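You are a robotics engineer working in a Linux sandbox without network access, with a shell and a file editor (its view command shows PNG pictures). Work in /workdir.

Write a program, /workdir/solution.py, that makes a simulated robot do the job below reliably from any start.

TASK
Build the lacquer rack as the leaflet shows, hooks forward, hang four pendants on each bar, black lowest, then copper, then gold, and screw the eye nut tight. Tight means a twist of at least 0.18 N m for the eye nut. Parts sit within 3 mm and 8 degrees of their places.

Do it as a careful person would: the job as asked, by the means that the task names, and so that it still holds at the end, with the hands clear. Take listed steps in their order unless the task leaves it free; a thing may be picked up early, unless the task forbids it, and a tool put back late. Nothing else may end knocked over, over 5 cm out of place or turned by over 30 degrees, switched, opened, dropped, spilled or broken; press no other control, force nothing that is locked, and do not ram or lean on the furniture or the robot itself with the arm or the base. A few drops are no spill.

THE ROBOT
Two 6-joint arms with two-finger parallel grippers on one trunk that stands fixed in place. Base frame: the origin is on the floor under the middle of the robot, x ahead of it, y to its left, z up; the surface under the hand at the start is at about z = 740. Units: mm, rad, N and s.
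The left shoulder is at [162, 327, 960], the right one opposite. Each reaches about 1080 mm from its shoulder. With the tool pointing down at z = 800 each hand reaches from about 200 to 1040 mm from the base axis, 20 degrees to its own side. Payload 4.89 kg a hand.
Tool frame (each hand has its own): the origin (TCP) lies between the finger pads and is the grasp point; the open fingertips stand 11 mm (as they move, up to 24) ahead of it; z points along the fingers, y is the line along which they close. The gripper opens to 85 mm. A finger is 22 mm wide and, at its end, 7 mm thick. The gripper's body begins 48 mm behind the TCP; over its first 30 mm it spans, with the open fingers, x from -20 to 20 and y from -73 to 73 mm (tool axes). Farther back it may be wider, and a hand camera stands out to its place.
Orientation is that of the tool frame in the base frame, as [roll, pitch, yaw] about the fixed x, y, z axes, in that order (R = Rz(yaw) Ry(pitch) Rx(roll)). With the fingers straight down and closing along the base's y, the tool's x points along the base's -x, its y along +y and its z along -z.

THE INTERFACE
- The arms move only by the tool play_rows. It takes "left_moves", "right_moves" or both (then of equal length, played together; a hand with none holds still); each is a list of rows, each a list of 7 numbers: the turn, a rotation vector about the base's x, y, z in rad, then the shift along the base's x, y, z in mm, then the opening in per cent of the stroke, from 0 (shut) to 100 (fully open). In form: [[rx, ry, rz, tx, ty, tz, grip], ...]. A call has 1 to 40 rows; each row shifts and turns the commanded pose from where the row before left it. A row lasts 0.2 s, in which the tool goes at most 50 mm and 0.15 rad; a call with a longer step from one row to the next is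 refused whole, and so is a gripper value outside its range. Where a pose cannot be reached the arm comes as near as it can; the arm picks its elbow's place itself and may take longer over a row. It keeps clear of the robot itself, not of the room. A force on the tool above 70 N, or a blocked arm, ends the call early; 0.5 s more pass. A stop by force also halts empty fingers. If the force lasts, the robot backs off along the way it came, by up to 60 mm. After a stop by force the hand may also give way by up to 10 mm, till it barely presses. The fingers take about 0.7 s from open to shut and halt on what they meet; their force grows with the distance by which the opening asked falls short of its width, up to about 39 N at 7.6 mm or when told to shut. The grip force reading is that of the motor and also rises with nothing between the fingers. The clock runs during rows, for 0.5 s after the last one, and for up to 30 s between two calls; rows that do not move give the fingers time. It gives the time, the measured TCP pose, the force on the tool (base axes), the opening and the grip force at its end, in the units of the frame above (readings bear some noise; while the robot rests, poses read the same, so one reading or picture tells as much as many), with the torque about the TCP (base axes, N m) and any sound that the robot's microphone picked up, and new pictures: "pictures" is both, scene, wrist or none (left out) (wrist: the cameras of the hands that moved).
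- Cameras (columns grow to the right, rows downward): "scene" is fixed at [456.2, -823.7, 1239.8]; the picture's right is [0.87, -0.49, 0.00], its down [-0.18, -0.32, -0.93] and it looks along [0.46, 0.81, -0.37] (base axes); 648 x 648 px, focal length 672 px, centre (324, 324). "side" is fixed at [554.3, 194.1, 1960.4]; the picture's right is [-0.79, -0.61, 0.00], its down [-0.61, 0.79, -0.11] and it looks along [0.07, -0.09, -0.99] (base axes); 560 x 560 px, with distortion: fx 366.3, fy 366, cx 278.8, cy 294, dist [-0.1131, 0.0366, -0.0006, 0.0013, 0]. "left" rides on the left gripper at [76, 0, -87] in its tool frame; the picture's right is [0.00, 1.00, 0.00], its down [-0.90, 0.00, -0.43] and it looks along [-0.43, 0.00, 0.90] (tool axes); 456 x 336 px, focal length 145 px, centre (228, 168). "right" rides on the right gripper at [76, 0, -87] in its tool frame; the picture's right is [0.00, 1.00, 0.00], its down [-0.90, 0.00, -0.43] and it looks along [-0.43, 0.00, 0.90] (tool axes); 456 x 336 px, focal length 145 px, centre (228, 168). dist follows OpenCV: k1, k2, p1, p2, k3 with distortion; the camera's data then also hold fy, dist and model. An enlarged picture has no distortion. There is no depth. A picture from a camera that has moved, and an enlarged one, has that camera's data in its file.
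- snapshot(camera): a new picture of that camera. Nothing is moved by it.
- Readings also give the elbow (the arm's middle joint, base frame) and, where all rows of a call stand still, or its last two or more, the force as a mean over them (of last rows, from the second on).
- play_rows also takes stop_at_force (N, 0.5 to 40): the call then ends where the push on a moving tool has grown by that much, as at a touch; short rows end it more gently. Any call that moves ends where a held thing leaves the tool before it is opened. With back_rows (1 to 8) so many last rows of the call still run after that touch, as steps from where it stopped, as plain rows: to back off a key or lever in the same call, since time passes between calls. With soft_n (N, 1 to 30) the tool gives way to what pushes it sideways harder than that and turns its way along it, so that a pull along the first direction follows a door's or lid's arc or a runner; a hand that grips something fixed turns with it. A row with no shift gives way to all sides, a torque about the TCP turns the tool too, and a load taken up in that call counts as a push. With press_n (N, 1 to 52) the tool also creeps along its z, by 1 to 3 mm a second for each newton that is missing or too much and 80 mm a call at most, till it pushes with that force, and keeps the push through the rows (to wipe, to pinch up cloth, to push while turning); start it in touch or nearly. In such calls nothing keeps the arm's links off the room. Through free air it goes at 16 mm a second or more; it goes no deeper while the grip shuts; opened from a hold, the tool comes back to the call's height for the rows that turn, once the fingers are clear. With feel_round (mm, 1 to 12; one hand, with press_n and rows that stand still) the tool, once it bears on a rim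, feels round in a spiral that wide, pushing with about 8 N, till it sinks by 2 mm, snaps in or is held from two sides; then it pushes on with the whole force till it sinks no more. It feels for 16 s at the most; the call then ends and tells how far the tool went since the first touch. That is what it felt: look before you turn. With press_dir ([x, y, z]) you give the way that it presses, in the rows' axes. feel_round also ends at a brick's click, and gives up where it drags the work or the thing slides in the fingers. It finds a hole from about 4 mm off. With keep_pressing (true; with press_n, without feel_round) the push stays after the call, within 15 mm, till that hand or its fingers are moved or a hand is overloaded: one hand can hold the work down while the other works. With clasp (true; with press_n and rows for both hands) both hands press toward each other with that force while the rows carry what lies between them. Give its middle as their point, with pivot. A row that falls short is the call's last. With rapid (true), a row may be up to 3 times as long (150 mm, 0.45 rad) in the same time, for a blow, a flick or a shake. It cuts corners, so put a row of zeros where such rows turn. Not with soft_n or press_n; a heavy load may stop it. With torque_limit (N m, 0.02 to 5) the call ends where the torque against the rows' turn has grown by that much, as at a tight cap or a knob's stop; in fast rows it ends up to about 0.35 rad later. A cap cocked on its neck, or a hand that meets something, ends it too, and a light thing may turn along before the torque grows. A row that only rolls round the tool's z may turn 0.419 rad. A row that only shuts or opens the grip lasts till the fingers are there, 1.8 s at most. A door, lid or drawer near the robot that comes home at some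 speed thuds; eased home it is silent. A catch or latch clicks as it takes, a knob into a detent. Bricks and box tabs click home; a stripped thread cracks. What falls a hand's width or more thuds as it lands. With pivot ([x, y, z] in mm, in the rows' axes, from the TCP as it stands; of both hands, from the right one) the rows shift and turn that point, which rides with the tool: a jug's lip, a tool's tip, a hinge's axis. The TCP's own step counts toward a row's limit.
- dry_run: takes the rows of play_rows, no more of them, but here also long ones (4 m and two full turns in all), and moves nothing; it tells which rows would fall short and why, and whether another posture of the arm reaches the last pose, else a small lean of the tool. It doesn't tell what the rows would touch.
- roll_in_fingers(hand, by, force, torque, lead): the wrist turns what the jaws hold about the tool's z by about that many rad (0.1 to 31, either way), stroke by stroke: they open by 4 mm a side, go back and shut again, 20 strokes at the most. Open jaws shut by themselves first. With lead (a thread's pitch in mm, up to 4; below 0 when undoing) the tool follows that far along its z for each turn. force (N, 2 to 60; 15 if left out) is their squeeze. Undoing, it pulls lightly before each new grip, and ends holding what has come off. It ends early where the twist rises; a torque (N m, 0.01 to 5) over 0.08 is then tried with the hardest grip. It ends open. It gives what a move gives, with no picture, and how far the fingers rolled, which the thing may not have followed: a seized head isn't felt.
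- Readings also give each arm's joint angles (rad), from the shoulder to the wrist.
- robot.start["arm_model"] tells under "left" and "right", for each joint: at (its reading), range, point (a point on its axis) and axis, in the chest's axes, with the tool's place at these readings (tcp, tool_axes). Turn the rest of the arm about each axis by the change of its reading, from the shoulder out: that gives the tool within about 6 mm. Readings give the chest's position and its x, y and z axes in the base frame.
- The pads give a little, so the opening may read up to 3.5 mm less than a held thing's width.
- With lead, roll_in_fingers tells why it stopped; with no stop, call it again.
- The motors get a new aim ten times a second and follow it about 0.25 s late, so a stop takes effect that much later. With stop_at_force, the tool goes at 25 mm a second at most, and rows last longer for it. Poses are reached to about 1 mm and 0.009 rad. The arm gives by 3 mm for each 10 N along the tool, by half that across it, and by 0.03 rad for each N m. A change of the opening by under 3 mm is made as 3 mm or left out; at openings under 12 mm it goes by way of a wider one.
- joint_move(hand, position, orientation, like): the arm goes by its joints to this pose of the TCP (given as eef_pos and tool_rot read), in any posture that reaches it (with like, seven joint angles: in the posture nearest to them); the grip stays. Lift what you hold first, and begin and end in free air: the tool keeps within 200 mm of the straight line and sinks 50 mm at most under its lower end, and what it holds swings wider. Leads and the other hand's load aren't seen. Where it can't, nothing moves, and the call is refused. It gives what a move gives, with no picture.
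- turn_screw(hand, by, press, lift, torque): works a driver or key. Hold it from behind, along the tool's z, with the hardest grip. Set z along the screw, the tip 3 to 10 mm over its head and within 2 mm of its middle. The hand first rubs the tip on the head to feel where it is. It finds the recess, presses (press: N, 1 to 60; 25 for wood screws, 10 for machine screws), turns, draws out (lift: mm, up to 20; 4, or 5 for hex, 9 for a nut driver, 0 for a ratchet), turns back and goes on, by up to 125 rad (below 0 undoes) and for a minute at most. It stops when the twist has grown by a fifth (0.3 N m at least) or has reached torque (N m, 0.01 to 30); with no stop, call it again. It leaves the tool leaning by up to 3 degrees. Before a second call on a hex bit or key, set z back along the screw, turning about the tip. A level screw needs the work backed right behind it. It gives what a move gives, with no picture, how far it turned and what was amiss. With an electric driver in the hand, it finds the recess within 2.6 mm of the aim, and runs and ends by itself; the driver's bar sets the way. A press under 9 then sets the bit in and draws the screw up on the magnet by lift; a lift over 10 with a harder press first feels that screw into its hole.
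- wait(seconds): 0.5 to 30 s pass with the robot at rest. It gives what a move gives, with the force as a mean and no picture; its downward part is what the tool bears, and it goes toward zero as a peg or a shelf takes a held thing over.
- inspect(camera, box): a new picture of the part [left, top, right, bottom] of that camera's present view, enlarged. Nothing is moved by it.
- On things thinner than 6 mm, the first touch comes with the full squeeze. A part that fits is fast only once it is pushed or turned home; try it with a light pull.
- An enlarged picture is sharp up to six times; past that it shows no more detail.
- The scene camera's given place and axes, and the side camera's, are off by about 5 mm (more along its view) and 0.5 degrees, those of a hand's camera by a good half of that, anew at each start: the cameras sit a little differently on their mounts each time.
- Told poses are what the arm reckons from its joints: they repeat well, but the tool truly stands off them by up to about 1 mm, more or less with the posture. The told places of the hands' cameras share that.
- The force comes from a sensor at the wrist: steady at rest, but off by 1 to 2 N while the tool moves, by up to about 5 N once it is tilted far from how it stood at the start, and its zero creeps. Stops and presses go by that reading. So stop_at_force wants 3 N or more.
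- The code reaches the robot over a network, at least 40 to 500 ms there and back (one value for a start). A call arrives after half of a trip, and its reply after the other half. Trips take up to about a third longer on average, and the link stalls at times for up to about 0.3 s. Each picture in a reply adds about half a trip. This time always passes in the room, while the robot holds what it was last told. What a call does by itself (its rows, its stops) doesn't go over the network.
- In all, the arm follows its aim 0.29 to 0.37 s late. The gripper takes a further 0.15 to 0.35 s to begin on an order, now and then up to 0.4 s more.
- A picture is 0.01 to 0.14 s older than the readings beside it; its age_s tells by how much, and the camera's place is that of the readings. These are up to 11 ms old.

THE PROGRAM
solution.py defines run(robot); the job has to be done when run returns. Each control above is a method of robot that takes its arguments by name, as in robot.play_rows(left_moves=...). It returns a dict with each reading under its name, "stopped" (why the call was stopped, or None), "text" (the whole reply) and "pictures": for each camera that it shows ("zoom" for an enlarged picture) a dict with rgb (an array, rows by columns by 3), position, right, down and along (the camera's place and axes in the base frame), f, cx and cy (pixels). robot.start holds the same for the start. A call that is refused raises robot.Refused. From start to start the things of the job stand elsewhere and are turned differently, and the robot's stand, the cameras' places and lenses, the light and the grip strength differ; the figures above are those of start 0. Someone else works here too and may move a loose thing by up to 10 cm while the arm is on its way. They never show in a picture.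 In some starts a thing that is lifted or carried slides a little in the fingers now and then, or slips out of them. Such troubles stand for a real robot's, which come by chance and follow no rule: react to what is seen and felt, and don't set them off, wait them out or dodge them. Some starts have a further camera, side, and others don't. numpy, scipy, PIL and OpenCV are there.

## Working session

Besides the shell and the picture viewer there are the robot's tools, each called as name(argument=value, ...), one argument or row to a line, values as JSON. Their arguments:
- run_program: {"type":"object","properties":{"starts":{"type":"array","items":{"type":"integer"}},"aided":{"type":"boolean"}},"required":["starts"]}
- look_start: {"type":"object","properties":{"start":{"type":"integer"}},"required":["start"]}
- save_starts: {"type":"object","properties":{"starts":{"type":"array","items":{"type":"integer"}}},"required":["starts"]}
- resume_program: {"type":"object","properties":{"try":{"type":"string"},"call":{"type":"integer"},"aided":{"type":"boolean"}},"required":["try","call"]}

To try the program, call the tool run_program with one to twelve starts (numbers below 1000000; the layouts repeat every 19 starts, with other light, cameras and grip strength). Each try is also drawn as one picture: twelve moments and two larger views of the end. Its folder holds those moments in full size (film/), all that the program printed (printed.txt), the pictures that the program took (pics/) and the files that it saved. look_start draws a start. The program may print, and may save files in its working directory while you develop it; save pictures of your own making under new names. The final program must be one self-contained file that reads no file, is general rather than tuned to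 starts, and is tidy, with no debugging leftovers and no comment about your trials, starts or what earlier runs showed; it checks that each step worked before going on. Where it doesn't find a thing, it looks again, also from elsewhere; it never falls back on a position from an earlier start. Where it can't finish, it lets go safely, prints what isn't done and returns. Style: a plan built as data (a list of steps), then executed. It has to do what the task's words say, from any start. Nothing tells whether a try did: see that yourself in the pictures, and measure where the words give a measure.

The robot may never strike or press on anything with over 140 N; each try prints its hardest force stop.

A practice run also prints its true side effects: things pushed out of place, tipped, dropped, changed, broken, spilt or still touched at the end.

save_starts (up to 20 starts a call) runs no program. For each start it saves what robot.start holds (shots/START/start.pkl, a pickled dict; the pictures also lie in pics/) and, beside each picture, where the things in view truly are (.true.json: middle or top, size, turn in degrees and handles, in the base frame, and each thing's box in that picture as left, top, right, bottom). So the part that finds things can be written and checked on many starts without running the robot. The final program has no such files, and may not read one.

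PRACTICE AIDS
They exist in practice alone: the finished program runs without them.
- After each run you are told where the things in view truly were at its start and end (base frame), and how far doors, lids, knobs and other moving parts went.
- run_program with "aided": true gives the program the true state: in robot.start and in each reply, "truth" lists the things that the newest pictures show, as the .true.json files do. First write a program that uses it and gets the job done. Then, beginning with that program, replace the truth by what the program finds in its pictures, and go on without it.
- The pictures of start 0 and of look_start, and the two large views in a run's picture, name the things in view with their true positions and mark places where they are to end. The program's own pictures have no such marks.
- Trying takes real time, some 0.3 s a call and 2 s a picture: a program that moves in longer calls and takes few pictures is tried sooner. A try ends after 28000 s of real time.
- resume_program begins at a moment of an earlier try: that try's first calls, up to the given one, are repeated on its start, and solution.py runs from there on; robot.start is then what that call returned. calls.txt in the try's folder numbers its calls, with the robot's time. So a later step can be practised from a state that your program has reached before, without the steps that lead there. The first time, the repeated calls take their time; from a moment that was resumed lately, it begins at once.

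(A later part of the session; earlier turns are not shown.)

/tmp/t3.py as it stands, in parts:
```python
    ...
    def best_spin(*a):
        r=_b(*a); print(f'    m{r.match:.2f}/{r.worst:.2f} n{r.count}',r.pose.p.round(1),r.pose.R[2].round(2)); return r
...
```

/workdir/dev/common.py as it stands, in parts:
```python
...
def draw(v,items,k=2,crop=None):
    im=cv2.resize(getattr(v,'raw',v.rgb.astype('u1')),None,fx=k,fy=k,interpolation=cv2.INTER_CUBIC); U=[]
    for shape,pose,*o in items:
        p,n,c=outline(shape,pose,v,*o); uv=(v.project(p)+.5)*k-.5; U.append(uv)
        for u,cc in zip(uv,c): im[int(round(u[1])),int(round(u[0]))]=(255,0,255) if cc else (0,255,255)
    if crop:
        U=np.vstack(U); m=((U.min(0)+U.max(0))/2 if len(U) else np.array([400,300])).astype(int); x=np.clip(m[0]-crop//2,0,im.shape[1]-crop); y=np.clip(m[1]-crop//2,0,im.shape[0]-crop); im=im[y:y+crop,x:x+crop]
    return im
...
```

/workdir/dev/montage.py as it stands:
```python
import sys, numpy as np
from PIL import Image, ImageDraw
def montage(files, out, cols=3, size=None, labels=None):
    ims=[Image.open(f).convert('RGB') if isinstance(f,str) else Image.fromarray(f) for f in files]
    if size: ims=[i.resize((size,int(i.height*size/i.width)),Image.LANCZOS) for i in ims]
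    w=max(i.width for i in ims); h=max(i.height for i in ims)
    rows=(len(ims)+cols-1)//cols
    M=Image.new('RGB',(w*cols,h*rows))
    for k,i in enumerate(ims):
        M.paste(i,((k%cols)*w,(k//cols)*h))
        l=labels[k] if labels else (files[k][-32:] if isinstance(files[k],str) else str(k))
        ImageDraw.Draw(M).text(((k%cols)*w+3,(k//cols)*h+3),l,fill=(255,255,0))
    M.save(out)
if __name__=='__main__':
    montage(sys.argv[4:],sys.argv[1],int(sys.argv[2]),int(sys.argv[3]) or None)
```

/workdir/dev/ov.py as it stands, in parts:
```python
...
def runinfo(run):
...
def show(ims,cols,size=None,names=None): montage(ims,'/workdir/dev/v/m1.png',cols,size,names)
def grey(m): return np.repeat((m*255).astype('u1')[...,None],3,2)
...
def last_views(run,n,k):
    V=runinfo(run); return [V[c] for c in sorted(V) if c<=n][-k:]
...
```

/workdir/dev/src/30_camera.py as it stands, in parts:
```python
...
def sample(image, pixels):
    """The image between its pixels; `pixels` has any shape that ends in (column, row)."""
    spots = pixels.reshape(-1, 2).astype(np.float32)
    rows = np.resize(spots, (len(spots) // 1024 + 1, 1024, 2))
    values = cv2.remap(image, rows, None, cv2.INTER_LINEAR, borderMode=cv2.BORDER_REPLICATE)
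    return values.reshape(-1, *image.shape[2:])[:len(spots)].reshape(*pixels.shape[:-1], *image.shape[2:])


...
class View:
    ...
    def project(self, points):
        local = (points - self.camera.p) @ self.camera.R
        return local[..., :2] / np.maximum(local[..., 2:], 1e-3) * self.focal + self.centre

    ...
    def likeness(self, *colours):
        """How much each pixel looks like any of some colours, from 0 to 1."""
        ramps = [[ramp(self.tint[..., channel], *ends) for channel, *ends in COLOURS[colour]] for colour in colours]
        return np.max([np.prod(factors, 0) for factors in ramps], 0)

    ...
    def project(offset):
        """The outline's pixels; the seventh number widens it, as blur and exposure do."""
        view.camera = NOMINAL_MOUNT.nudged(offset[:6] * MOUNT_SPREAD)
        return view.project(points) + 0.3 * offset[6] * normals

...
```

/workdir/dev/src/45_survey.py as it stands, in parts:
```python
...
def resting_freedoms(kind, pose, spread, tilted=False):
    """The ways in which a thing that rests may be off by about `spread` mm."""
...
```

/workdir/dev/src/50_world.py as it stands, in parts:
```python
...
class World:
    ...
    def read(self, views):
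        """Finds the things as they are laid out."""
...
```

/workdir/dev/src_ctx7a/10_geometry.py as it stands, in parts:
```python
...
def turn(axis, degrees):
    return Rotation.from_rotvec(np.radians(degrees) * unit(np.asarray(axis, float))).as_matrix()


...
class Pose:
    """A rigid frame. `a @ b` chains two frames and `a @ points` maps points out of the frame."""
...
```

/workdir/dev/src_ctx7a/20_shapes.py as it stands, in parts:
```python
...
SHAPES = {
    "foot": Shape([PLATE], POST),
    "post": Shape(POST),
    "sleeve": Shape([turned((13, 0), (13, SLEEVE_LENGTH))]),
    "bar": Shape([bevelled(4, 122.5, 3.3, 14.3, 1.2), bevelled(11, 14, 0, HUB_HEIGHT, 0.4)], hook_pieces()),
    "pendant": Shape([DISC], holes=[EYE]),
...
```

```bash
cd /workdir && sed -n 261,490p dev/src/80_job.py
```

```text
        self.carry(move, over + aside)
        self.see_held(move)
        shift = self.see_post(self.arms[move.hand], move.thing)
        return (over + shift) @ move.held.inverse(), (seat + shift) @ move.held.inverse()

    def thread(self, move):
        """Slides a sleeve or a bar down the post, or else takes it up again and tells so."""
        arm, thing = self.arms[move.hand], move.thing
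        over, seat = self.aim(move, move.target.R @ (-24, 0, 6) if thing.kind == "bar" else 3 * Z)
        arm.go([over + 2 * Z], 0.4)
        here = over
        for _ in range(3):
            arm.feel([here, Pose((*here.p[:2], seat.p[2] - 3), here.R)], 15)
            if arm.pose.p[2] < min(seat.p[2] + 9, over.p[2] - 24):
                self.let_go(move)
                arm.go([way_out(thing.kind, arm.pose)])
                return True
            if arm.pose.p[2] > over.p[2] - 28:
                arm.press(10, feel_round=4, press_dir=[0, 0, -1])
            here = arm.pose + -Z
        arm.go([Pose((*arm.pose.p[:2], over.p[2] + 20), arm.pose.R)], 0.2)
        return False

    def hang(self, move):
        """Hangs a pendant on its hook, or else backs off and tells so."""
        arm, foot = self.arms[move.hand], self.world.foot.pose
        bar = min((bar for bar in self.world.rack if bar.kind == "bar"), key=lambda bar: abs(bar.pose.p[2] - move.target.p[2]))
        bar.pose = foot @ bar.seat
        hook = bar.pose.inverse() @ move.target
        self.carry(move, way_in("pendant", move.target)[0])
        self.see_held(move)
        view = arm.look(bar.pose @ hook @ box((-25, 15), (-90, 90), (10, 26)))
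        found = fit(bar.shape, bar.colour, bar.pose, [view], freedoms(bar.pose.R, rx=1.5, rz=0.5, y=0.5), self.world.around(bar))
        if found.match >= FAIR_MATCH:
            bar.pose = found.pose
        path = [pose @ move.held.inverse() for pose in way_in("pendant", Pose((bar.pose @ hook).p, move.target.R))]
        arm.feel(path[1:], 8, 0.12)
        if np.linalg.norm(arm.pose.p - path[-1].p) > 5:
            arm.go([pose for pose in path[:0:-1] if pose.p[2] > arm.pose.p[2]] + path[:1], 0.2)
            return False
        self.let_go(move)
        arm.go([way_out("pendant", arm.pose)], 0.6)
        return True

    def screw(self, move):
        """Sets the nut on the stud and turns it down, or else takes it up again and tells so."""
        arm = self.arms[move.hand]
        over, _ = self.aim(move, 4 * Z - 16 * (move.target @ move.held.inverse()).R[:, 0])
        arm.go([over + -2 * Z], 0.3)
        arm.press(8, feel_round=4)
        if arm.pose.p[2] > over.p[2] - 7:
            arm.go([over + 10 * Z], 0.3)
            return False
        self.wind(move)
        return True

    def wind(self, move):
        """Turns the nut till the twist rises, and lets it go."""
        arm, self.carrying = self.arms[move.hand], None
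        for _ in range(8):
            if stopped := arm.call("roll_in_fingers", hand=move.hand, by=31, lead=1, torque=TIGHT, force=20):
                break
        self.let_go(move)
        self.tight = "twist" in (stopped or "") and move.thing.pose.p[2] < move.target.p[2] + 3
        arm.go([backed(arm.pose, APPROACH)])

    # ------------------------------------------------ steps

    def withdraw(self):
        """Puts back what a hand still holds, and takes both hands to where they wait."""
        if move := self.carrying:
            self.arms[move.hand].set_opening(0)
            if self.holds(move) and move.thing.kind != "foot":
                with contextlib.suppress(Trouble):
                    self.set_down(move, move.origin)
            if self.carrying:
                self.let_go(move)
        for hand in HANDS:
            self.park(hand)
        return True

    def take_stock(self):
        """Empties the hands and finds out where everything is."""
        world = self.world
        if self.surveys:
            self.withdraw()
        views = self.survey()
        if world.is_read:
            world.follow_foot(views)
            if world.rack:
                self.measure_rack(3)
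                self.see_rack()
            world.review(views)
            world.map_clutter(views)
        else:
            world.read(views)
            if world.lacking():
                views += self.survey()
                world.read(views)
            if not world.is_read:
                raise Trouble("the foot or the stands aren't in sight")
        for part in world.lacking():
            for suspect in world.suspects(views, *part):
                if part in world.lacking() and self.examine(suspect):
                    world.map_clutter(views)
        return True

    def clear_site(self):
        space = self.world.work_space
        in_the_way = [thing for thing in self.world.loose if space.distance(thing.pose @ thing.shape.skin) < 8]
        return not (in_the_way and self.bring_nearer(in_the_way))

    def fetch_foot(self):
        """Slides the foot to the site. It is heavy, so it is held low on its post and hardly leaves the bench."""
        foot, site = self.world.foot, self.world.site
        if np.linalg.norm(foot.pose.p - site.p) < 35:
            if not foot.seat:
                self.measure_rack(8)
            foot.seat, foot.sure = Pose(), True
            return True
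        move = Planner(self.world, foot).direct(site)
        if move is None:
            raise Trouble("no grip on the foot is free")
        self.pick(move)
        arm, lift = self.arms[move.hand], LIFT["foot"] * Z
        there = arm.pose + (site.p - foot.pose.p)
        if stopped := arm.play(arm.rows([arm.pose + lift, there + lift], 0.17)):
            raise Trouble(f"the foot doesn't come along: {stopped}")
        arm.feel([Pose((*arm.pose.p[:2], there.p[2]), arm.pose.R)], 20)
        self.let_go(move)
        foot.pose = Pose((*foot.pose.p[:2], TABLE), site.R)
        arm.go([backed(arm.pose, APPROACH)])
        return False

    def lay_out(self):
        """Brings the parts nearer that an arm couldn't reach past the growing rack."""
        far = [thing for thing in self.world.loose if thing.kind in ("bar", "nut")
               and not Planner(self.world, thing).handy(thing.pose)]
        return not (far and self.bring_nearer(sorted(far, key=lambda thing: thing.pose.p[0])))

    def fit_part(self, kind, colour, seat):
        if any(thing.seat is seat for thing in self.world.things):
            return True
        loose = [thing for thing in self.world.loose if (thing.kind, thing.colour) == (kind, colour)]
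        if not loose:
            raise Trouble(f"no loose {kind} is in sight")
        moves = [move for thing in loose if (move := Planner(self.world, thing).direct(self.world.foot.pose @ seat))]
        if not moves:
            if not self.bring_nearer(sorted(loose, key=lambda thing: thing.pose.p[0])):
                raise Trouble(f"no grip on the {loose[0].name} is free")
            return False
        move = max(moves, key=lambda move: move.score)
        thing, fitter = move.thing, {"sleeve": self.thread, "bar": self.thread, "pendant": self.hang, "nut": self.screw}[kind]
        self.pick(move)
        self.begun[seat] = kind, colour
        if not any(fitter(move) for _ in range(3)):
            raise Trouble(f"the {thing.name} doesn't go on")
        if self.tight:
            thing.seat, thing.sure = seat, True
        elif not self.see_seated(thing, seat, [self.arms[move.hand].look_at(thing, 20)], POOR_MATCH):
            raise Trouble(f"the {thing.name} isn't seen in its place")
        return True

    def tighten(self):
        """Takes the nut on the stud again if it hasn't come tight yet."""
        if self.tight:
            return True
        nut = next(thing for thing in self.world.rack if thing.kind == "nut")
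        picks = Planner(self.world, nut).best_picks(GRIPS["nut"][0])
        if not picks:
            raise Trouble("no grip on the nut is free")
        move = replace(picks[0], target=self.world.foot.pose @ nut.seat)
        self.pick(move)
        self.wind(move)
        if not self.tight:
            raise Trouble("the nut hasn't come tight")
        return True

    def check_rack(self):
        if gone := self.see_rack():
            raise Trouble(f"not seen on the rack: {', '.join(gone)}")
        return True


@dataclass(eq=False)
class Step:
    what: str
    action: object     # a method of Job; it tells whether the step is done, or has only come nearer
    arguments: tuple = ()


def make_plan():
    plan = [Step("find the parts", Job.take_stock), Step("clear the foot's way", Job.clear_site),
            Step("slide the foot within reach", Job.fetch_foot), Step("clear the bench round the foot", Job.clear_site),
            Step("lay the far parts within reach", Job.lay_out)]
    height = PLATE_TOP
    for tier, colour in enumerate(("black", "copper", "gold"), 1):
        plan.append(Step(f"sleeve {tier}", Job.fit_part, ("sleeve", "white", Pose(height * Z))))
        height += SLEEVE_LENGTH
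        plan.append(Step(f"bar {tier}", Job.fit_part, ("bar", "green", Pose(height * Z))))
        plan += [Step(f"{colour} pendant {number}", Job.fit_part, ("pendant", colour, Pose(HUNG + (0, y, height))))
                 for number, y in enumerate(HOOKS, 1)]
        height += HUB_HEIGHT
    return plan + [Step("eye nut", Job.fit_part, ("nut", "gold", Pose(height * Z))), Step("tighten the nut", Job.tighten),
                   Step("check the rack", Job.check_rack), Step("hands clear", Job.withdraw)]


def carry_out(job, plan):
    """Works through the plan, from its top again after any trouble, and gives the steps that stay undone."""
    tries, position = collections.Counter(), 0
    while position < len(plan):
        step = plan[position]
        if tries[step] >= TRIES:
            with contextlib.suppress(Trouble):
                job.withdraw()
            break
        try:
            if step.action(job, *step.arguments):
                position += 1
                continue
        except (Trouble, ValueError, LookupError) as trouble:
            print(f"{step.what}: {trouble}")
            position = 0
        tries[step] += 1
    return plan[position:]


def run(robot):
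    undone = carry_out(Job(robot), make_plan())
    print("Not done: " + ", ".join(step.what for step in undone) if undone else "The rack is built.")
```

```bash
cd /workdir && cat dev/tr.sh dev/tp.sh; cat dev/ov.py; cat dev/x/trace.py; ls runs/022_start4 | head -30
```

```text
# dev/tr.sh RUN [lines before]: the trace round each trouble
grep -v "fit spot" runs/$1/trace.txt | grep -Ev "play l [0-9]+ \{\} .* gap 85" | sed -e 's/stopped in row \([0-9]*\) ([a-z]* hand): /ROW\1 /; s/; the commanded.*//; s/the force on the tool changed by as much as was asked.*/touch/; s/    play/ p/' | grep -B${2:-4} TROUBLE | cut -c1-${3:-150}
# dev/tp.sh RUN PATTERN [after] [nth]: the trace after the nth match
n=$(grep -n "$2" runs/$1/trace.txt | sed -n "${4:-1}p" | cut -d: -f1)
tail -n +$n runs/$1/trace.txt | grep -Ev "play l [0-9]+ \{\} .* gap 85|fit see_seated|fit measure_rack|follow_foot" | sed -e 's/stopped in row \([0-9]*\) ([a-z]* hand): /ROW\1 /; s/; the commanded.*//; s/the force on the tool changed by as much as was asked.*/touch/; s/    play/ p/' | head -${3:-20} | cut -c1-${5:-170}
"""ov(run, call, [(kind, pose)...]) -> picture of a look with outlines"""
exec(open('/workdir/dev/common.py').read())
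@functools.lru_cache(None)
def runinfo(run):
    P=recs.pics(run); M={}; Q={}
    for p in P:
        if p['cam'] in HANDS and p['zoom'] and abs(p['f']-290)<8 and p['state'][p['cam']+'_finger_gap']>80 and Q.get(p['cam'],0)<.75:
            m,q=calibrate_mount(p)
            if q>Q.get(p['cam'],0): M[p['cam']],Q[p['cam']]=m,q
    V={}
    for p in P:
        if p['cam'] in HANDS and p['zoom']:
            h=p['cam']; T=tpose(p['state'],h); v=View(p,T@M[h],T,p['state'][h+'_finger_gap']); v.name=h; v.raw=p['rgb']; v.truth=p['state'].get('truth'); V[p['call']]=v
    S=[v for c,v in V.items() if c<25 and 225<v.focal<240]
    for h in HANDS:
        b=bench_colour([v for v in S if v.name==h])
        for v in V.values():
            if v.name==h: v.bench=b
    return V
def callview(run,n):
    """n as in trace.txt (refused calls aren't counted there)"""
    return runinfo(run)[n]
def lying_nut(x,y,yaw): return Pose((x,y,756.5),turn(Z,yaw+180)@turn(Y,108.6))
def show(ims,cols,size=None,names=None): montage(ims,'/workdir/dev/v/m1.png',cols,size,names)
def grey(m): return np.repeat((m*255).astype('u1')[...,None],3,2)
def dumped(run,name,n):
    """the world and arguments as they were at identify/suspects call n"""
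    T,L,b,d,c,e,a=pickle.load(open(f'/workdir/runs/{run}/{name}{n}.pkl','rb')); w=World()
    U=lambda m: np.unpackbits(m)[:BENCH[...,0].size].reshape(BENCH.shape[:2])>0
    mk=lambda t: Thing(t[0],t[1],Pose(*t[2]),t[3] and Pose(*t[3]),t[4])
    w.things,w.lost,w.bench,w.decoys,w.clutter,w.elbow_room=list(map(mk,T)),list(map(mk,L)),U(b),{k:U(m) for k,m in d.items()},c.astype(float),e.astype(float)
    return w,[mk(x) if isinstance(x,tuple) else x for x in a]
def last_views(run,n,k):
    V=runinfo(run); return [V[c] for c in sorted(V) if c<=n][-k:]
def tell(t): return f"{t.name} {t.middle.round(1)} up{t.pose.R[2].round(2)}"


# ---- dev harness: logs fits and moves to trace.txt
_T = open('trace.txt', 'w'); _S = dict(job=None, troubles=0, quiet=False)
def _log(*a):
    j = _S['job']; arm = j.arms['left']
    print(f"[{arm.robot.n} {arm.readings['time']:.0f}s]", *a, file=_T, flush=True)
def _f(v, d=1): return '(' + ','.join(f'{x:.{d}f}' for x in v) + ')'
_init = Job.__init__
def _new_init(self, robot): _init(self, robot); _S['job'] = self
Job.__init__ = _new_init
_fit = fit
def fit(shape, colour, pose, views, free, others=(), **kw):
    r = _fit(shape, colour, pose, views, free, others, **kw)
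    if not _S['quiet']:
        import sys
        kind = [k for k, s in SHAPES.items() if s is shape]; d = pose.step_to(r.pose)
        who = sys._getframe(1).f_code.co_name; who = sys._getframe(2).f_code.co_name if who == 'refit' else who
        _log('  fit', who, kind[0] if kind else '?', f'm{r.match:.2f} e{r.extra:.2f} n{r.count}', 'd', _f(d[:3]), _f(np.degrees(d[3:])), 'at', _f(r.pose.p), f'{heading(r.pose.R[:, 0]):.1f}')
    return r
def _hush(owner, name, tell):
    old = getattr(owner, name) if owner else globals()[name]
    def new(*a, **k):
        was, _S['quiet'] = _S['quiet'], True
        try: r = old(*a, **k)
        finally: _S['quiet'] = was
        if not was: _log(name, tell(r, *a))
        return r
    setattr(owner, name, new) if owner else globals().update({name: new})
def _tell(t): return f"{t.name[:6]}{_f(t.middle, 0)}up{_f(t.pose.R[2], 2)}"
def _fitted(r): return f"m{r.match:.2f}/{r.worst:.2f} n{r.count} at {_f(r.pose.p)} up{_f(r.pose.R[2], 2)}"
_hush(World, 'read', lambda r, w, *a: (' '.join(t.name[:6] + _f(t.pose.p[:2], 0) for t in w.things if t.kind not in ('pendant', 'stand')), w.lacking()))
_hush(World, 'review', lambda r, w, *a: w.lacking())
_hush(World, 'follow_foot', lambda r, w, *a: _f(w.foot.pose.p))
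_hush(World, 'suspects', lambda r, w, *a: ' '.join(map(_tell, r)))
_hush(None, 'search_fallen', lambda r, *a: ' | '.join(map(_fitted, r[:2])))
_hush(None, 'best_spin', lambda r, *a: _fitted(r))
def _dump(owner, name):
    old = getattr(owner, name)
    def new(w, views, *a):
        import pickle
        P = lambda p: p and (p.p, p.R); T = lambda t: (t.kind, t.colour, P(t.pose), P(t.seat), t.sure)
        pickle.dump((list(map(T, w.things)), list(map(T, w.lost)), np.packbits(w.bench), {c: np.packbits(d) for c, d in w.decoys.items()}, w.clutter.astype('f4'), w.elbow_room.astype('f4'),
                     [T(x) if isinstance(x, Thing) else x for x in a]), open(f"{name}{_S['job'].arms['left'].robot.n}.pkl", 'wb'))
        return old(w, views, *a)
    setattr(owner, name, new)
_dump(World, 'identify'); _dump(World, 'suspects'); _dump(World, 'map_clutter') if 0 else None
_examine = Job.examine
def _new_examine(self, suspect):
    _log('EXAMINE', _tell(suspect)); r = _examine(self, suspect); _log('  ->', _tell(self.world.things[-1]) if r else 'nothing'); return r
Job.examine = _new_examine
_carry_out = carry_out
def carry_out(job, plan):
    import traceback
    def guard(action):
        def guarded(*a):
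            try: return action(*a)
            except Trouble: raise
            except Exception:
                _log('CRASH', traceback.format_exc()); Trouble('crash'); raise
        return guarded
    for step in plan: step.action = guard(step.action)
    return _carry_out(job, plan)
_pick = Job.pick
def _new_pick(self, move):
    t = move.thing; at = t.pose @ move.twin @ move.grip.pose
    _log('PICK', t.name, _f(t.pose.p, 0), move.hand, f'w{move.grip.width} lean{angle(at.R[:, 2], -Z):.0f}>{heading(at.R[:, 2]):.0f} s{move.score:.0f}', '->', _f(move.target.p, 0), 'up', _f(move.target.R[2], 2))
    return _pick(self, move)
Job.pick = _new_pick
_call = Arm.call
def _new_call(self, control, **kw):
    stopped = _call(self, control, **kw); r = self.readings; h = self.hand
    rows = kw.get(h + '_moves', ())
    if stopped or len(kw) > 1 or len(rows) == 1:
        _log('  ', control[:4], h[0], len(rows), {k[:5]: v for k, v in kw.items() if 'moves' not in k and k != 'hand'}, _f(r[h + '_eef_pos']), 'F', _f(r[h + '_contact_force']), 'gap', self.gap, (stopped or '')[:90])
    return stopped
Arm.call = _new_call
class _Abort(BaseException): pass
def _new_trouble(self, *a):
    _log('TROUBLE', a[0][:150]); _S['troubles'] += 1
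    if _S['troubles'] > MAX_TROUBLES: raise _Abort('too many troubles: ' + a[0])
Trouble.__init__ = _new_trouble
MAX_TROUBLES = 3
calls.txt
film
film.png
identify170.pkl
identify186.pkl
identify202.pkl
identify249.pkl
identify295.pkl
identify341.pkl
identify77.pkl
identify94.pkl
pics
printed.txt
rec.pkl
solution.py
suspects163.pkl
suspects242.pkl
suspects288.pkl
suspects334.pkl
trace.txt
```

```bash
cd /workdir && grep -n "INJECTED" runs/022_start4/trace.txt; tail -75 runs/022_start4/trace.txt | cut -c1-220
```

```text
77:[124 329s] TROUBLE INJECTED drop
[193 502s]    play r 2 {'stop_': 10} (739.5,-59.8,768.2) F (-0.2,0.0,-0.4) gap 26.1 
[195 504s]    play r 1 {} (739.5,-59.8,768.2) F (-0.3,0.2,-0.9) gap 44.1 
[196 506s] EXAMINE nut(740,-60,749)up(-0.00,-0.00,1.00)
[202 522s] search_fallen m0.89/0.85 n473 at (739.9,-60.1,740.6) up(-0.00,0.00,1.00) | m0.89/0.85 n473 at (739.8,-60.0,740.6) up(-0.00,0.00,1.00)
[202 522s] best_spin m0.89/0.85 n476 at (739.9,-60.0,740.6) up(-0.00,0.00,1.00)
[202 522s]   -> nut(740,-60,749)up(0.00,0.00,1.00)
[202 522s] PICK gold pendant (533,269,742) left w50 lean30>176 s13 -> (552,69,800) up (0.00,0.00,1.00)
[205 551s]   fit see_resting pendant m0.43 e0.00 n238 d (-0.5,0.3,0.0) (-0.0,0.0,-3.2) at (532.7,269.5,741.5) -78.0
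[205 551s] TROUBLE the gold pendant isn't where it was
[207 555s]    play l 2 {} (480.5,385.0,1074.8) F (0.0,0.3,-0.6) gap 85.3 
[210 558s]    play l 7 {} (489.2,135.1,1074.8) F (-0.1,0.1,-0.4) gap 85.3 
[213 562s]    play l 14 {} (659.9,165.2,1074.7) F (0.0,-0.5,0.2) gap 85.3 
[216 567s]    play l 14 {} (710.3,134.3,1074.9) F (-0.8,-0.3,-0.5) gap 85.3 
[219 570s]    play l 8 {} (700.0,405.9,1075.0) F (-0.3,-0.6,-0.3) gap 85.3 
[222 576s]    play l 21 {} (860.6,405.5,1104.8) F (0.0,0.3,-0.3) gap 85.3 
[225 578s]    play l 7 {} (839.2,144.8,1104.5) F (0.1,0.4,-0.2) gap 85.3 
[228 582s]    play l 8 {} (880.4,430.7,1080.5) F (0.3,-0.2,-0.3) gap 85.3 
[229 587s]    play l 21 {} (500.2,410.1,1050.5) F (0.3,-0.3,-0.5) gap 85.3 
[229 587s] follow_foot (568.6,30.2,740.0)
[236 596s]   fit measure_rack foot m0.88 e0.91 n322 d (0.6,-0.0,0.0) (0.0,0.0,0.0) at (569.2,30.1,740.0) 175.8
[236 596s]   fit measure_rack post m0.34 e0.00 n285 d (-0.6,-0.1,0.0) (0.0,0.0,0.0) at (568.6,30.0,740.0) 175.8
[242 609s]   fit see_seated pendant m0.05 e0.00 n165 d (1.2,0.0,2.3) (0.1,1.6,-0.1) at (552.8,68.9,802.3) 175.7
[242 609s] review [('pendant', 'gold')]
[242 609s] suspects gold p(533,269,742)up(1.00,-0.00,-0.00) gold p(497,73,770)up(0.00,0.00,1.00) gold p(539,32,742)up(1.00,0.00,0.00) gold p(532,269,742)up(1.00,0.00,0.00) gold p(1034,-588,742)up(1.00,0.00,0.00) gold p(7
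[242 609s] EXAMINE gold p(533,269,742)up(1.00,-0.00,-0.00)
[249 635s] search_fallen m0.55/0.35 n501 at (532.9,269.1,740.7) up(1.00,0.02,-0.02) | m0.55/0.34 n502 at (532.9,269.1,740.9) up(1.00,0.02,-0.03)
[249 635s] best_spin m0.56/0.35 n501 at (532.9,269.2,740.9) up(1.00,0.02,-0.02)
[249 635s]   -> gold p(533,269,742)up(1.00,-0.00,-0.00)
[249 635s] PICK gold pendant (533,269,742) left w50 lean30>176 s13 -> (552,69,800) up (0.00,0.00,1.00)
[251 658s]   fit see_resting pendant m0.43 e0.00 n238 d (-0.1,-0.2,0.0) (-0.0,0.0,-1.4) at (532.9,268.9,741.5) -56.2
[251 658s] TROUBLE the gold pendant isn't where it was
[253 663s]    play l 2 {} (500.3,409.5,1049.5) F (-0.2,-0.1,-0.3) gap 85.3 
[256 666s]    play l 7 {} (509.7,159.6,1050.6) F (-0.4,-0.1,-0.7) gap 85.3 
[259 670s]    play l 14 {} (680.2,190.0,1050.5) F (-0.3,-0.8,0.6) gap 85.3 
[262 674s]    play l 14 {} (729.7,159.5,1050.5) F (-1.0,-0.4,-0.6) gap 85.3 
[265 678s]    play l 8 {} (719.5,430.3,1049.5) F (-0.5,-0.6,-0.6) gap 85.3 
[268 683s]    play l 21 {} (879.3,430.1,1080.1) F (0.3,-0.4,-0.5) gap 85.3 
[271 686s]    play l 7 {} (860.4,169.3,1079.8) F (0.4,0.1,-0.1) gap 85.3 
[274 689s]    play l 7 {} (880.5,430.7,1080.0) F (0.2,-0.3,-0.5) gap 85.3 
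[275 694s]    play l 21 {} (500.4,410.5,1049.7) F (0.0,0.2,-0.6) gap 85.3 
[275 694s] follow_foot (568.6,30.0,740.0)
[282 704s]   fit measure_rack foot m0.87 e0.90 n323 d (0.6,-0.1,0.0) (0.0,0.0,-0.0) at (569.2,29.9,740.0) 175.8
[282 704s]   fit measure_rack post m0.35 e0.00 n285 d (-0.6,0.1,0.0) (0.0,0.0,0.0) at (568.6,30.0,740.0) 175.8
[288 716s]   fit see_seated pendant m0.05 e0.00 n168 d (1.4,0.1,2.7) (0.1,1.4,0.2) at (553.0,68.9,802.7) 176.0
[288 716s] review [('pendant', 'gold')]
[288 716s] suspects gold p(533,269,742)up(1.00,-0.00,-0.00) gold p(533,269,742)up(1.00,-0.00,-0.00) gold p(497,73,770)up(0.00,0.00,1.00) gold p(539,32,742)up(1.00,0.00,0.00) gold p(532,269,742)up(1.00,0.00,0.00) gold p(1
[288 716s] EXAMINE gold p(533,269,742)up(1.00,-0.00,-0.00)
[295 741s] search_fallen m0.57/0.35 n501 at (532.8,269.1,740.6) up(1.00,0.01,-0.02) | m0.56/0.34 n502 at (532.8,269.2,740.5) up(1.00,-0.00,-0.02)
[295 741s] best_spin m0.56/0.36 n501 at (532.8,269.1,740.7) up(1.00,0.01,-0.02)
[295 741s]   -> gold p(533,269,742)up(1.00,-0.00,-0.00)
[295 741s] PICK gold pendant (533,269,742) left w50 lean30>175 s13 -> (552,69,800) up (0.00,0.00,1.00)
[297 766s]   fit see_resting pendant m0.41 e0.00 n239 d (0.3,-0.2,0.0) (0.0,-0.0,-0.7) at (533.1,268.9,741.5) -76.9
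[297 766s] TROUBLE the gold pendant isn't where it was
[299 770s]    play l 3 {} (454.8,445.1,1060.0) F (-0.1,-0.2,-0.5) gap 85.3 
[302 773s]    play l 7 {} (465.2,194.4,1059.7) F (-0.5,0.1,-0.3) gap 85.3 
[305 777s]    play l 14 {} (635.5,225.9,1060.4) F (-0.3,-0.4,0.0) gap 85.3 
[308 781s]    play l 14 {} (684.7,194.5,1060.0) F (-0.6,0.1,-0.2) gap 85.3 
[311 784s]    play l 8 {} (675.0,465.4,1060.1) F (-0.7,-0.5,-0.3) gap 85.3 
[314 790s]    play l 21 {} (835.4,464.8,1089.7) F (-0.2,0.0,-0.2) gap 85.3 
[317 793s]    play l 7 {} (814.3,204.9,1090.0) F (0.1,0.1,-0.3) gap 85.3 
[320 796s]    play l 7 {} (880.5,430.1,1080.0) F (0.2,0.2,-0.6) gap 85.3 
[321 801s]    play l 21 {} (500.1,410.0,1049.5) F (-0.1,-0.1,-0.4) gap 85.3 
[321 801s] follow_foot (568.6,30.0,740.0)
[328 810s]   fit measure_rack foot m0.87 e0.91 n321 d (0.7,-0.2,0.0) (0.0,0.0,0.1) at (569.3,29.8,740.0) 175.8
[328 810s]   fit measure_rack post m0.40 e0.00 n284 d (-0.1,-0.2,0.0) (0.0,0.0,0.0) at (569.2,29.6,740.0) 175.8
[334 823s]   fit see_seated pendant m0.05 e0.00 n167 d (1.2,0.0,2.2) (0.1,1.3,0.0) at (553.4,68.5,802.2) 175.9
[334 823s] review [('pendant', 'gold')]
[334 823s] suspects gold p(533,269,742)up(1.00,-0.00,-0.00) gold p(533,269,742)up(1.00,-0.00,-0.00) gold p(533,269,742)up(1.00,-0.00,-0.00) gold p(497,73,770)up(0.00,0.00,1.00) gold p(539,32,742)up(1.00,0.00,0.00) gold p
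[334 823s] EXAMINE gold p(533,269,742)up(1.00,-0.00,-0.00)
[341 849s] search_fallen m0.56/0.33 n501 at (533.0,269.4,740.9) up(1.00,-0.00,-0.03) | m0.55/0.33 n501 at (533.0,269.4,741.1) up(1.00,0.01,-0.04)
[341 849s] best_spin m0.57/0.34 n501 at (533.0,269.3,741.1) up(1.00,0.01,-0.02)
[341 849s]   -> gold p(533,269,742)up(1.00,-0.00,-0.00)
[341 849s] PICK gold pendant (533,269,742) left w50 lean30>176 s13 -> (552,68,800) up (0.00,0.00,1.00)
[343 875s]   fit see_resting pendant m0.43 e0.00 n238 d (-0.0,-0.6,0.0) (-0.0,-0.0,-1.2) at (533.0,268.7,741.5) -83.0
[343 875s] TROUBLE the gold pendant isn't where it was
```

```bash
cd /workdir && export OMP_NUM_THREADS=1 OPENBLAS_NUM_THREADS=1 && for s in 5 9 12; do echo == $s; grep -E "EXAMINE|best_spin|see_resting pendant|PICK .* pendant|TROUBLE" runs/022_start$s/trace.txt | tail -n 14 | head -7 | cut -c1-170; done; cat dev/common.py; cat dev/recs.py
```

```text
== 5
[215 621s] best_spin m0.72/0.54 n502 at (404.6,69.5,741.8) up(1.00,-0.03,-0.01)
[215 621s] PICK copper pendant (405,69,742) left w50 lean0>-154 s10 -> (650,60,742) up (1.00,-0.00,0.00)
[218 641s]   fit see_resting pendant m0.42 e0.00 n230 d (-0.2,-0.3,0.0) (-0.0,-0.0,-0.2) at (404.3,69.1,741.5) 25.7
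[218 641s] TROUBLE the copper pendant isn't where it was
[255 716s] EXAMINE copper(404,69,742)up(1.00,0.00,0.00)
[262 747s] best_spin m0.69/0.52 n502 at (404.6,69.4,741.7) up(1.00,-0.02,-0.01)
[262 747s] PICK copper pendant (405,69,742) left w50 lean0>-168 s10 -> (650,60,742) up (1.00,-0.00,0.00)
== 9
[235 603s] best_spin m0.73/0.62 n502 at (469.4,-210.4,743.0) up(1.00,0.01,0.00)
[235 603s] PICK copper pendant (469,-210,742) right w50 lean30>-176 s9 -> (521,-61,800) up (0.00,0.00,1.00)
[237 630s]   fit see_resting pendant m0.49 e0.00 n238 d (0.1,0.3,0.0) (-0.0,-0.0,-1.1) at (469.4,-210.2,741.5) 32.8
[237 630s] TROUBLE the copper pendant isn't where it was
[273 684s] EXAMINE copper(469,-210,742)up(1.00,0.00,0.00)
[279 709s] best_spin m0.73/0.61 n502 at (469.4,-210.3,742.4) up(1.00,-0.01,0.01)
[279 709s] PICK copper pendant (469,-210,742) right w50 lean30>-177 s9 -> (522,-60,800) up (0.00,0.00,1.00)
== 12
[249 664s] best_spin m0.62/0.31 n495 at (680.1,60.2,742.0) up(1.00,-0.03,-0.04)
[249 664s] PICK copper pendant (680,60,742) right w50 lean40>-67 s7 -> (489,-12,800) up (0.00,0.00,1.00)
[252 696s]   fit see_resting pendant m0.42 e0.00 n236 d (-0.4,-0.6,0.0) (0.0,-0.0,0.1) at (679.7,59.6,741.5) -19.9
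[252 696s] TROUBLE the copper pendant isn't where it was
[289 760s] EXAMINE copper(680,60,742)up(1.00,-0.00,0.00)
[296 788s] best_spin m0.63/0.30 n498 at (679.9,60.0,741.9) up(1.00,-0.03,-0.03)
[296 788s] PICK copper pendant (680,60,742) right w50 lean40>-66 s7 -> (490,-12,800) up (0.00,0.00,1.00)
import sys,pickle,json,glob,time; sys.path.insert(0,'/workdir/dev')
import recs
from montage import montage
exec(compile(recs.source(),'src','exec'))
np.set_printoptions(precision=2,suppress=True,linewidth=200)
def tpose(s,h): return Pose(s[h+'_eef_pos'],Rotation.from_euler('xyz',s[h+'_tool_rot']).as_matrix())
def told(p): return Pose(p['position'],np.array([p['right'],p['down'],p['along']]).T)
def truth(start):
    T={}
    for f in glob.glob(f'/workdir/shots/{start%19}/pics/*.true.json'):
        for t in json.load(open(f))['things']: T[(t['name'],tuple(t['centre']))]=t
    return list(T.values())
def tpart(t):
    n=t['name']; c=np.array(t['centre']); R=turn(Z,t['yaw']-90)
    if 'foot' in n: return 'foot',Pose(c-25*R[:,0]-119*Z,R)
    if 'bar' in n: return 'bar',Pose(c-11.5*R[:,0]-8*Z,R)
    if 'sleeve' in n: return 'sleeve',Pose(c-27*Z)
    return n.split()[0],Pose(c,R)
def shot(s): return pickle.load(open(f'/workdir/shots/{s}/start.pkl','rb'))
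def survey_views(run,zoom=True):
    P=recs.pics(run); M={}
    for p in P:
        if p['cam'] in HANDS and 280<p['f']<300 and p['cam'] not in M: M[p['cam']]=calibrate_mount(p)[0]
    V=[]
    for p in P:
        if p['cam'] in HANDS and (200<p['f']<280 if zoom else p['f']<200):
            h=p['cam']; T=tpose(p['state'],h); v=View(p,T@M[h],T,p['state'][h+'_finger_gap']); v.name=h; v.raw=p['rgb']; V.append(v)
    return V
def with_bench(V):
    for h in HANDS:
        b=bench_colour([v for v in V if v.name==h])
        for v in V:
            if v.name==h: v.bench=b
    return V
def draw(v,items,k=2,crop=None):
    im=cv2.resize(getattr(v,'raw',v.rgb.astype('u1')),None,fx=k,fy=k,interpolation=cv2.INTER_CUBIC); U=[]
    for shape,pose,*o in items:
        p,n,c=outline(shape,pose,v,*o); uv=(v.project(p)+.5)*k-.5; U.append(uv)
        for u,cc in zip(uv,c): im[int(round(u[1])),int(round(u[0]))]=(255,0,255) if cc else (0,255,255)
    if crop:
        U=np.vstack(U); m=((U.min(0)+U.max(0))/2 if len(U) else np.array([400,300])).astype(int); x=np.clip(m[0]-crop//2,0,im.shape[1]-crop); y=np.clip(m[1]-crop//2,0,im.shape[0]-crop); im=im[y:y+crop,x:x+crop]
    return im
def cached(s):
    V=[]
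    for p,c,h,b,n in pickle.load(open(f'/workdir/dev/cache/V{s}.pkl','rb')):
        v=View(p,Pose(*c),Pose(*h),85,b); v.name=n; v.raw=p['rgb']; V.append(v)
    return V
def world(S,stuck=False):
    w=World(); T,w.clutter,w.elbow_room=pickle.load(open(f'/workdir/dev/cache/W{S}.pkl','rb'))
    w.things=[Thing(k,c,Pose(p,R)) for k,c,p,R in T]
    if stuck:
        T=pickle.load(open(f'/tmp/stuck{S}.pkl','rb')); w.things=[Thing(k,c,Pose(p,R),None if pl is None else Pose(pl)) for k,c,p,R,pl in T]
    return w
def why(space,pose,gap):
    links=link_balls(space.hand,pose)
    if links is None: return 'IK'
    (balls,radii),hand=links,hand_shape(round(gap)); corners,fingers=pose@hand.corners,hand.corners[:,2]>-30
    trunk=np.vstack([corners,balls[14:]-radii[14:,None]*X])
    d=dict(tip=corners[fingers,2].min()-TABLE,body=corners[~fingers,2].min()-TABLE,armT=(balls[:,2]-radii).min()-TABLE-10,arm=(space.tall.query(balls,distance_upper_bound=120)[0]-radii).min()-8,trunk=np.maximum(trunk[:,0]-TRUNK_FRONT,np.abs(trunk[:,1])-TRUNK_SIDE).min(),hand=space.distance(hand,pose,15))
    return ' '.join(f'{k}={v:.1f}' for k,v in d.items() if v<15)
def plan_view(w,marks=(),k=.55):
    im=np.full((int(1000*k),int(1320*k),3),235,'u1'); px=lambda P:np.c_[(660-P[:,1])*k,(1200-P[:,0])*k].round().astype(np.int32)
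    er=cv2.resize((w.elbow_room>0).astype('u1')[::-1,::-1],im.shape[1::-1],interpolation=0); im[er==0]=170
    C=w.clutter[np.argsort(w.clutter[:,2])]
    for u,z in zip(px(C),C[:,2]): cv2.circle(im,tuple(map(int,u)),2,(int(min(255,(z-740)*1.2)),80,int(max(0,200-(z-740)))),-1)
    col=dict(green=(0,150,0),white=(255,255,255),slate=(60,70,100),gold=(220,180,0),black=(0,0,0),copper=(200,90,30),brown=(120,80,40))
    for t in w.things:
        for pc in t.shape.pieces: cv2.fillConvexPoly(im,cv2.convexHull(px(t.pose@pc.corners)),col[t.colour])
    for P,c in marks:
        for u in px(np.atleast_2d(P)): cv2.circle(im,tuple(map(int,u)),2,c,-1)
    return im
import pickle,cv2,numpy as np,sys,glob
sys.path.insert(0,'/workdir/dev')
from montage import montage
def unpack(r):
    if isinstance(r,dict) and r.get('pictures'):
        r=dict(r,pictures={k:dict(p,rgb=cv2.imdecode(np.frombuffer(p['rgb'],'u1'),1)) for k,p in r['pictures'].items()})
    return r
def load(run,raw=False):
    f=open(f'/workdir/runs/{run}/rec.pkl','rb'); out=[]
    while True:
        try: n,kw,r=pickle.load(f)
        except (EOFError,pickle.UnpicklingError): return out
        out.append((n,kw,r if raw else unpack(r)))
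def pics(run):
    st={}; out=[]
    for i,(n,kw,r) in enumerate(load(run)):
        if isinstance(r,str): continue
        st.update({k:v for k,v in r.items() if k!='pictures'})
        for k,p in (r.get('pictures') or {}).items(): out.append(dict(p,cam=kw.get('camera',k) if k=='zoom' else k,zoom=k=='zoom',state=dict(st),call=i))
    return out
def source(*nums):
    return ''.join(open(f).read() for f in sorted(glob.glob('/workdir/dev/src/*.py')) if not nums or int(f.split('/')[-1][:2])<=nums[0])
if __name__=='__main__':
    P=pics(sys.argv[1]); idx=eval('list('+sys.argv[2]+')',dict(P=P,Z=[i for i,p in enumerate(P) if p['zoom']]))
    montage([P[i]['rgb'] for i in idx],'/workdir/dev/v/m1.png',int(sys.argv[3]),int(sys.argv[4]) if len(sys.argv)>4 else None,[f"{i} c{P[i]['call']} {P[i]['cam']}" for i in idx])
```

```bash
cd /workdir && export OMP_NUM_THREADS=1 OPENBLAS_NUM_THREADS=1 && cat > /tmp/a1.py <<'E'
exec(open('/workdir/dev/ov.py').read())
cases=[('022_start4',205,'gold',(532.7,269.5,741.5)),('022_start5',218,'copper',(404.3,69.1,741.5)),('022_start9',237,'copper',(469.4,-210.2,741.5)),('022_start12',252,'copper',(679.7,59.6,741.5))]
ims=[];names=[]
for run,c,col,p in cases:
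    v=last_views(run,c,1)[0]; runinfo.cache_clear()
    pose=Pose(p,turn(Y,-90))
    r=best_spin([v],'pendant',col,pose,resting_freedoms('pendant',pose,1.5),())
    print(run,r.match,r.worst,r.count,r.pose.p)
    ims+= [draw(v,[(SHAPES['pendant'],r.pose)],1,300),grey(v.likeness(col))]; names+=[run,'like']
    px=v.project(r.pose@np.array([(1.5,y,z) for y,z in ((0,-15),(15,-5),(-15,-5),(0,19),(0,-22))]))
    print(sample(v.tint,px).round(2).tolist())
show(ims,4,340,names)
E
python3 /tmp/a1.py
```

```text
022_start4 0.4217769811812122 0.42493113516584075 238 [532.72 269.17 741.5 ]
[[-0.07999999821186066, 0.27000001072883606, 0.27000001072883606], [-0.07999999821186066, 0.27000001072883606, 0.3100000023841858], [-0.05000000074505806, 0.33000001311302185, 0.11999999731779099], [-0.07000000029802322, 0.27000001072883606, 0.23999999463558197], [-0.09000000357627869, 0.27000001072883606, 0.2800000011920929]]
022_start5 0.42717343558192017 0.43020787576600683 230 [404.33  69.14 741.5 ]
[[0.23999999463558197, -0.009999999776482582, 0.27000001072883606], [0.3100000023841858, 0.05000000074505806, 0.10999999940395355], [0.27000001072883606, 0.029999999329447746, 0.12999999523162842], [0.029999999329447746, -0.11999999731779099, 0.5099999904632568], [0.23000000417232513, -0.0, 0.2800000011920929]]
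022_start9 0.49058001220982067 0.4909598504271666 238 [ 469.4  -210.08  741.5 ]
[[0.23999999463558197, 0.009999999776482582, 0.25999999046325684], [0.25, -0.0, 0.27000001072883606], [0.25999999046325684, -0.0, 0.18000000715255737], [0.23000000417232513, -0.0, 0.25], [0.23999999463558197, -0.009999999776482582, 0.2800000011920929]]
022_start12 0.4046413947951896 0.4085177608604258 236 [679.9   59.54 741.5 ]
[[0.1899999976158142, -0.03999999910593033, 0.36000001430511475], [0.23999999463558197, 0.0, 0.23000000417232513], [0.1599999964237213, -0.07999999821186066, 0.38999998569488525], [0.20000000298023224, -0.029999999329447746, 0.33000001311302185], [0.20000000298023224, -0.029999999329447746, 0.3499999940395355]]
```

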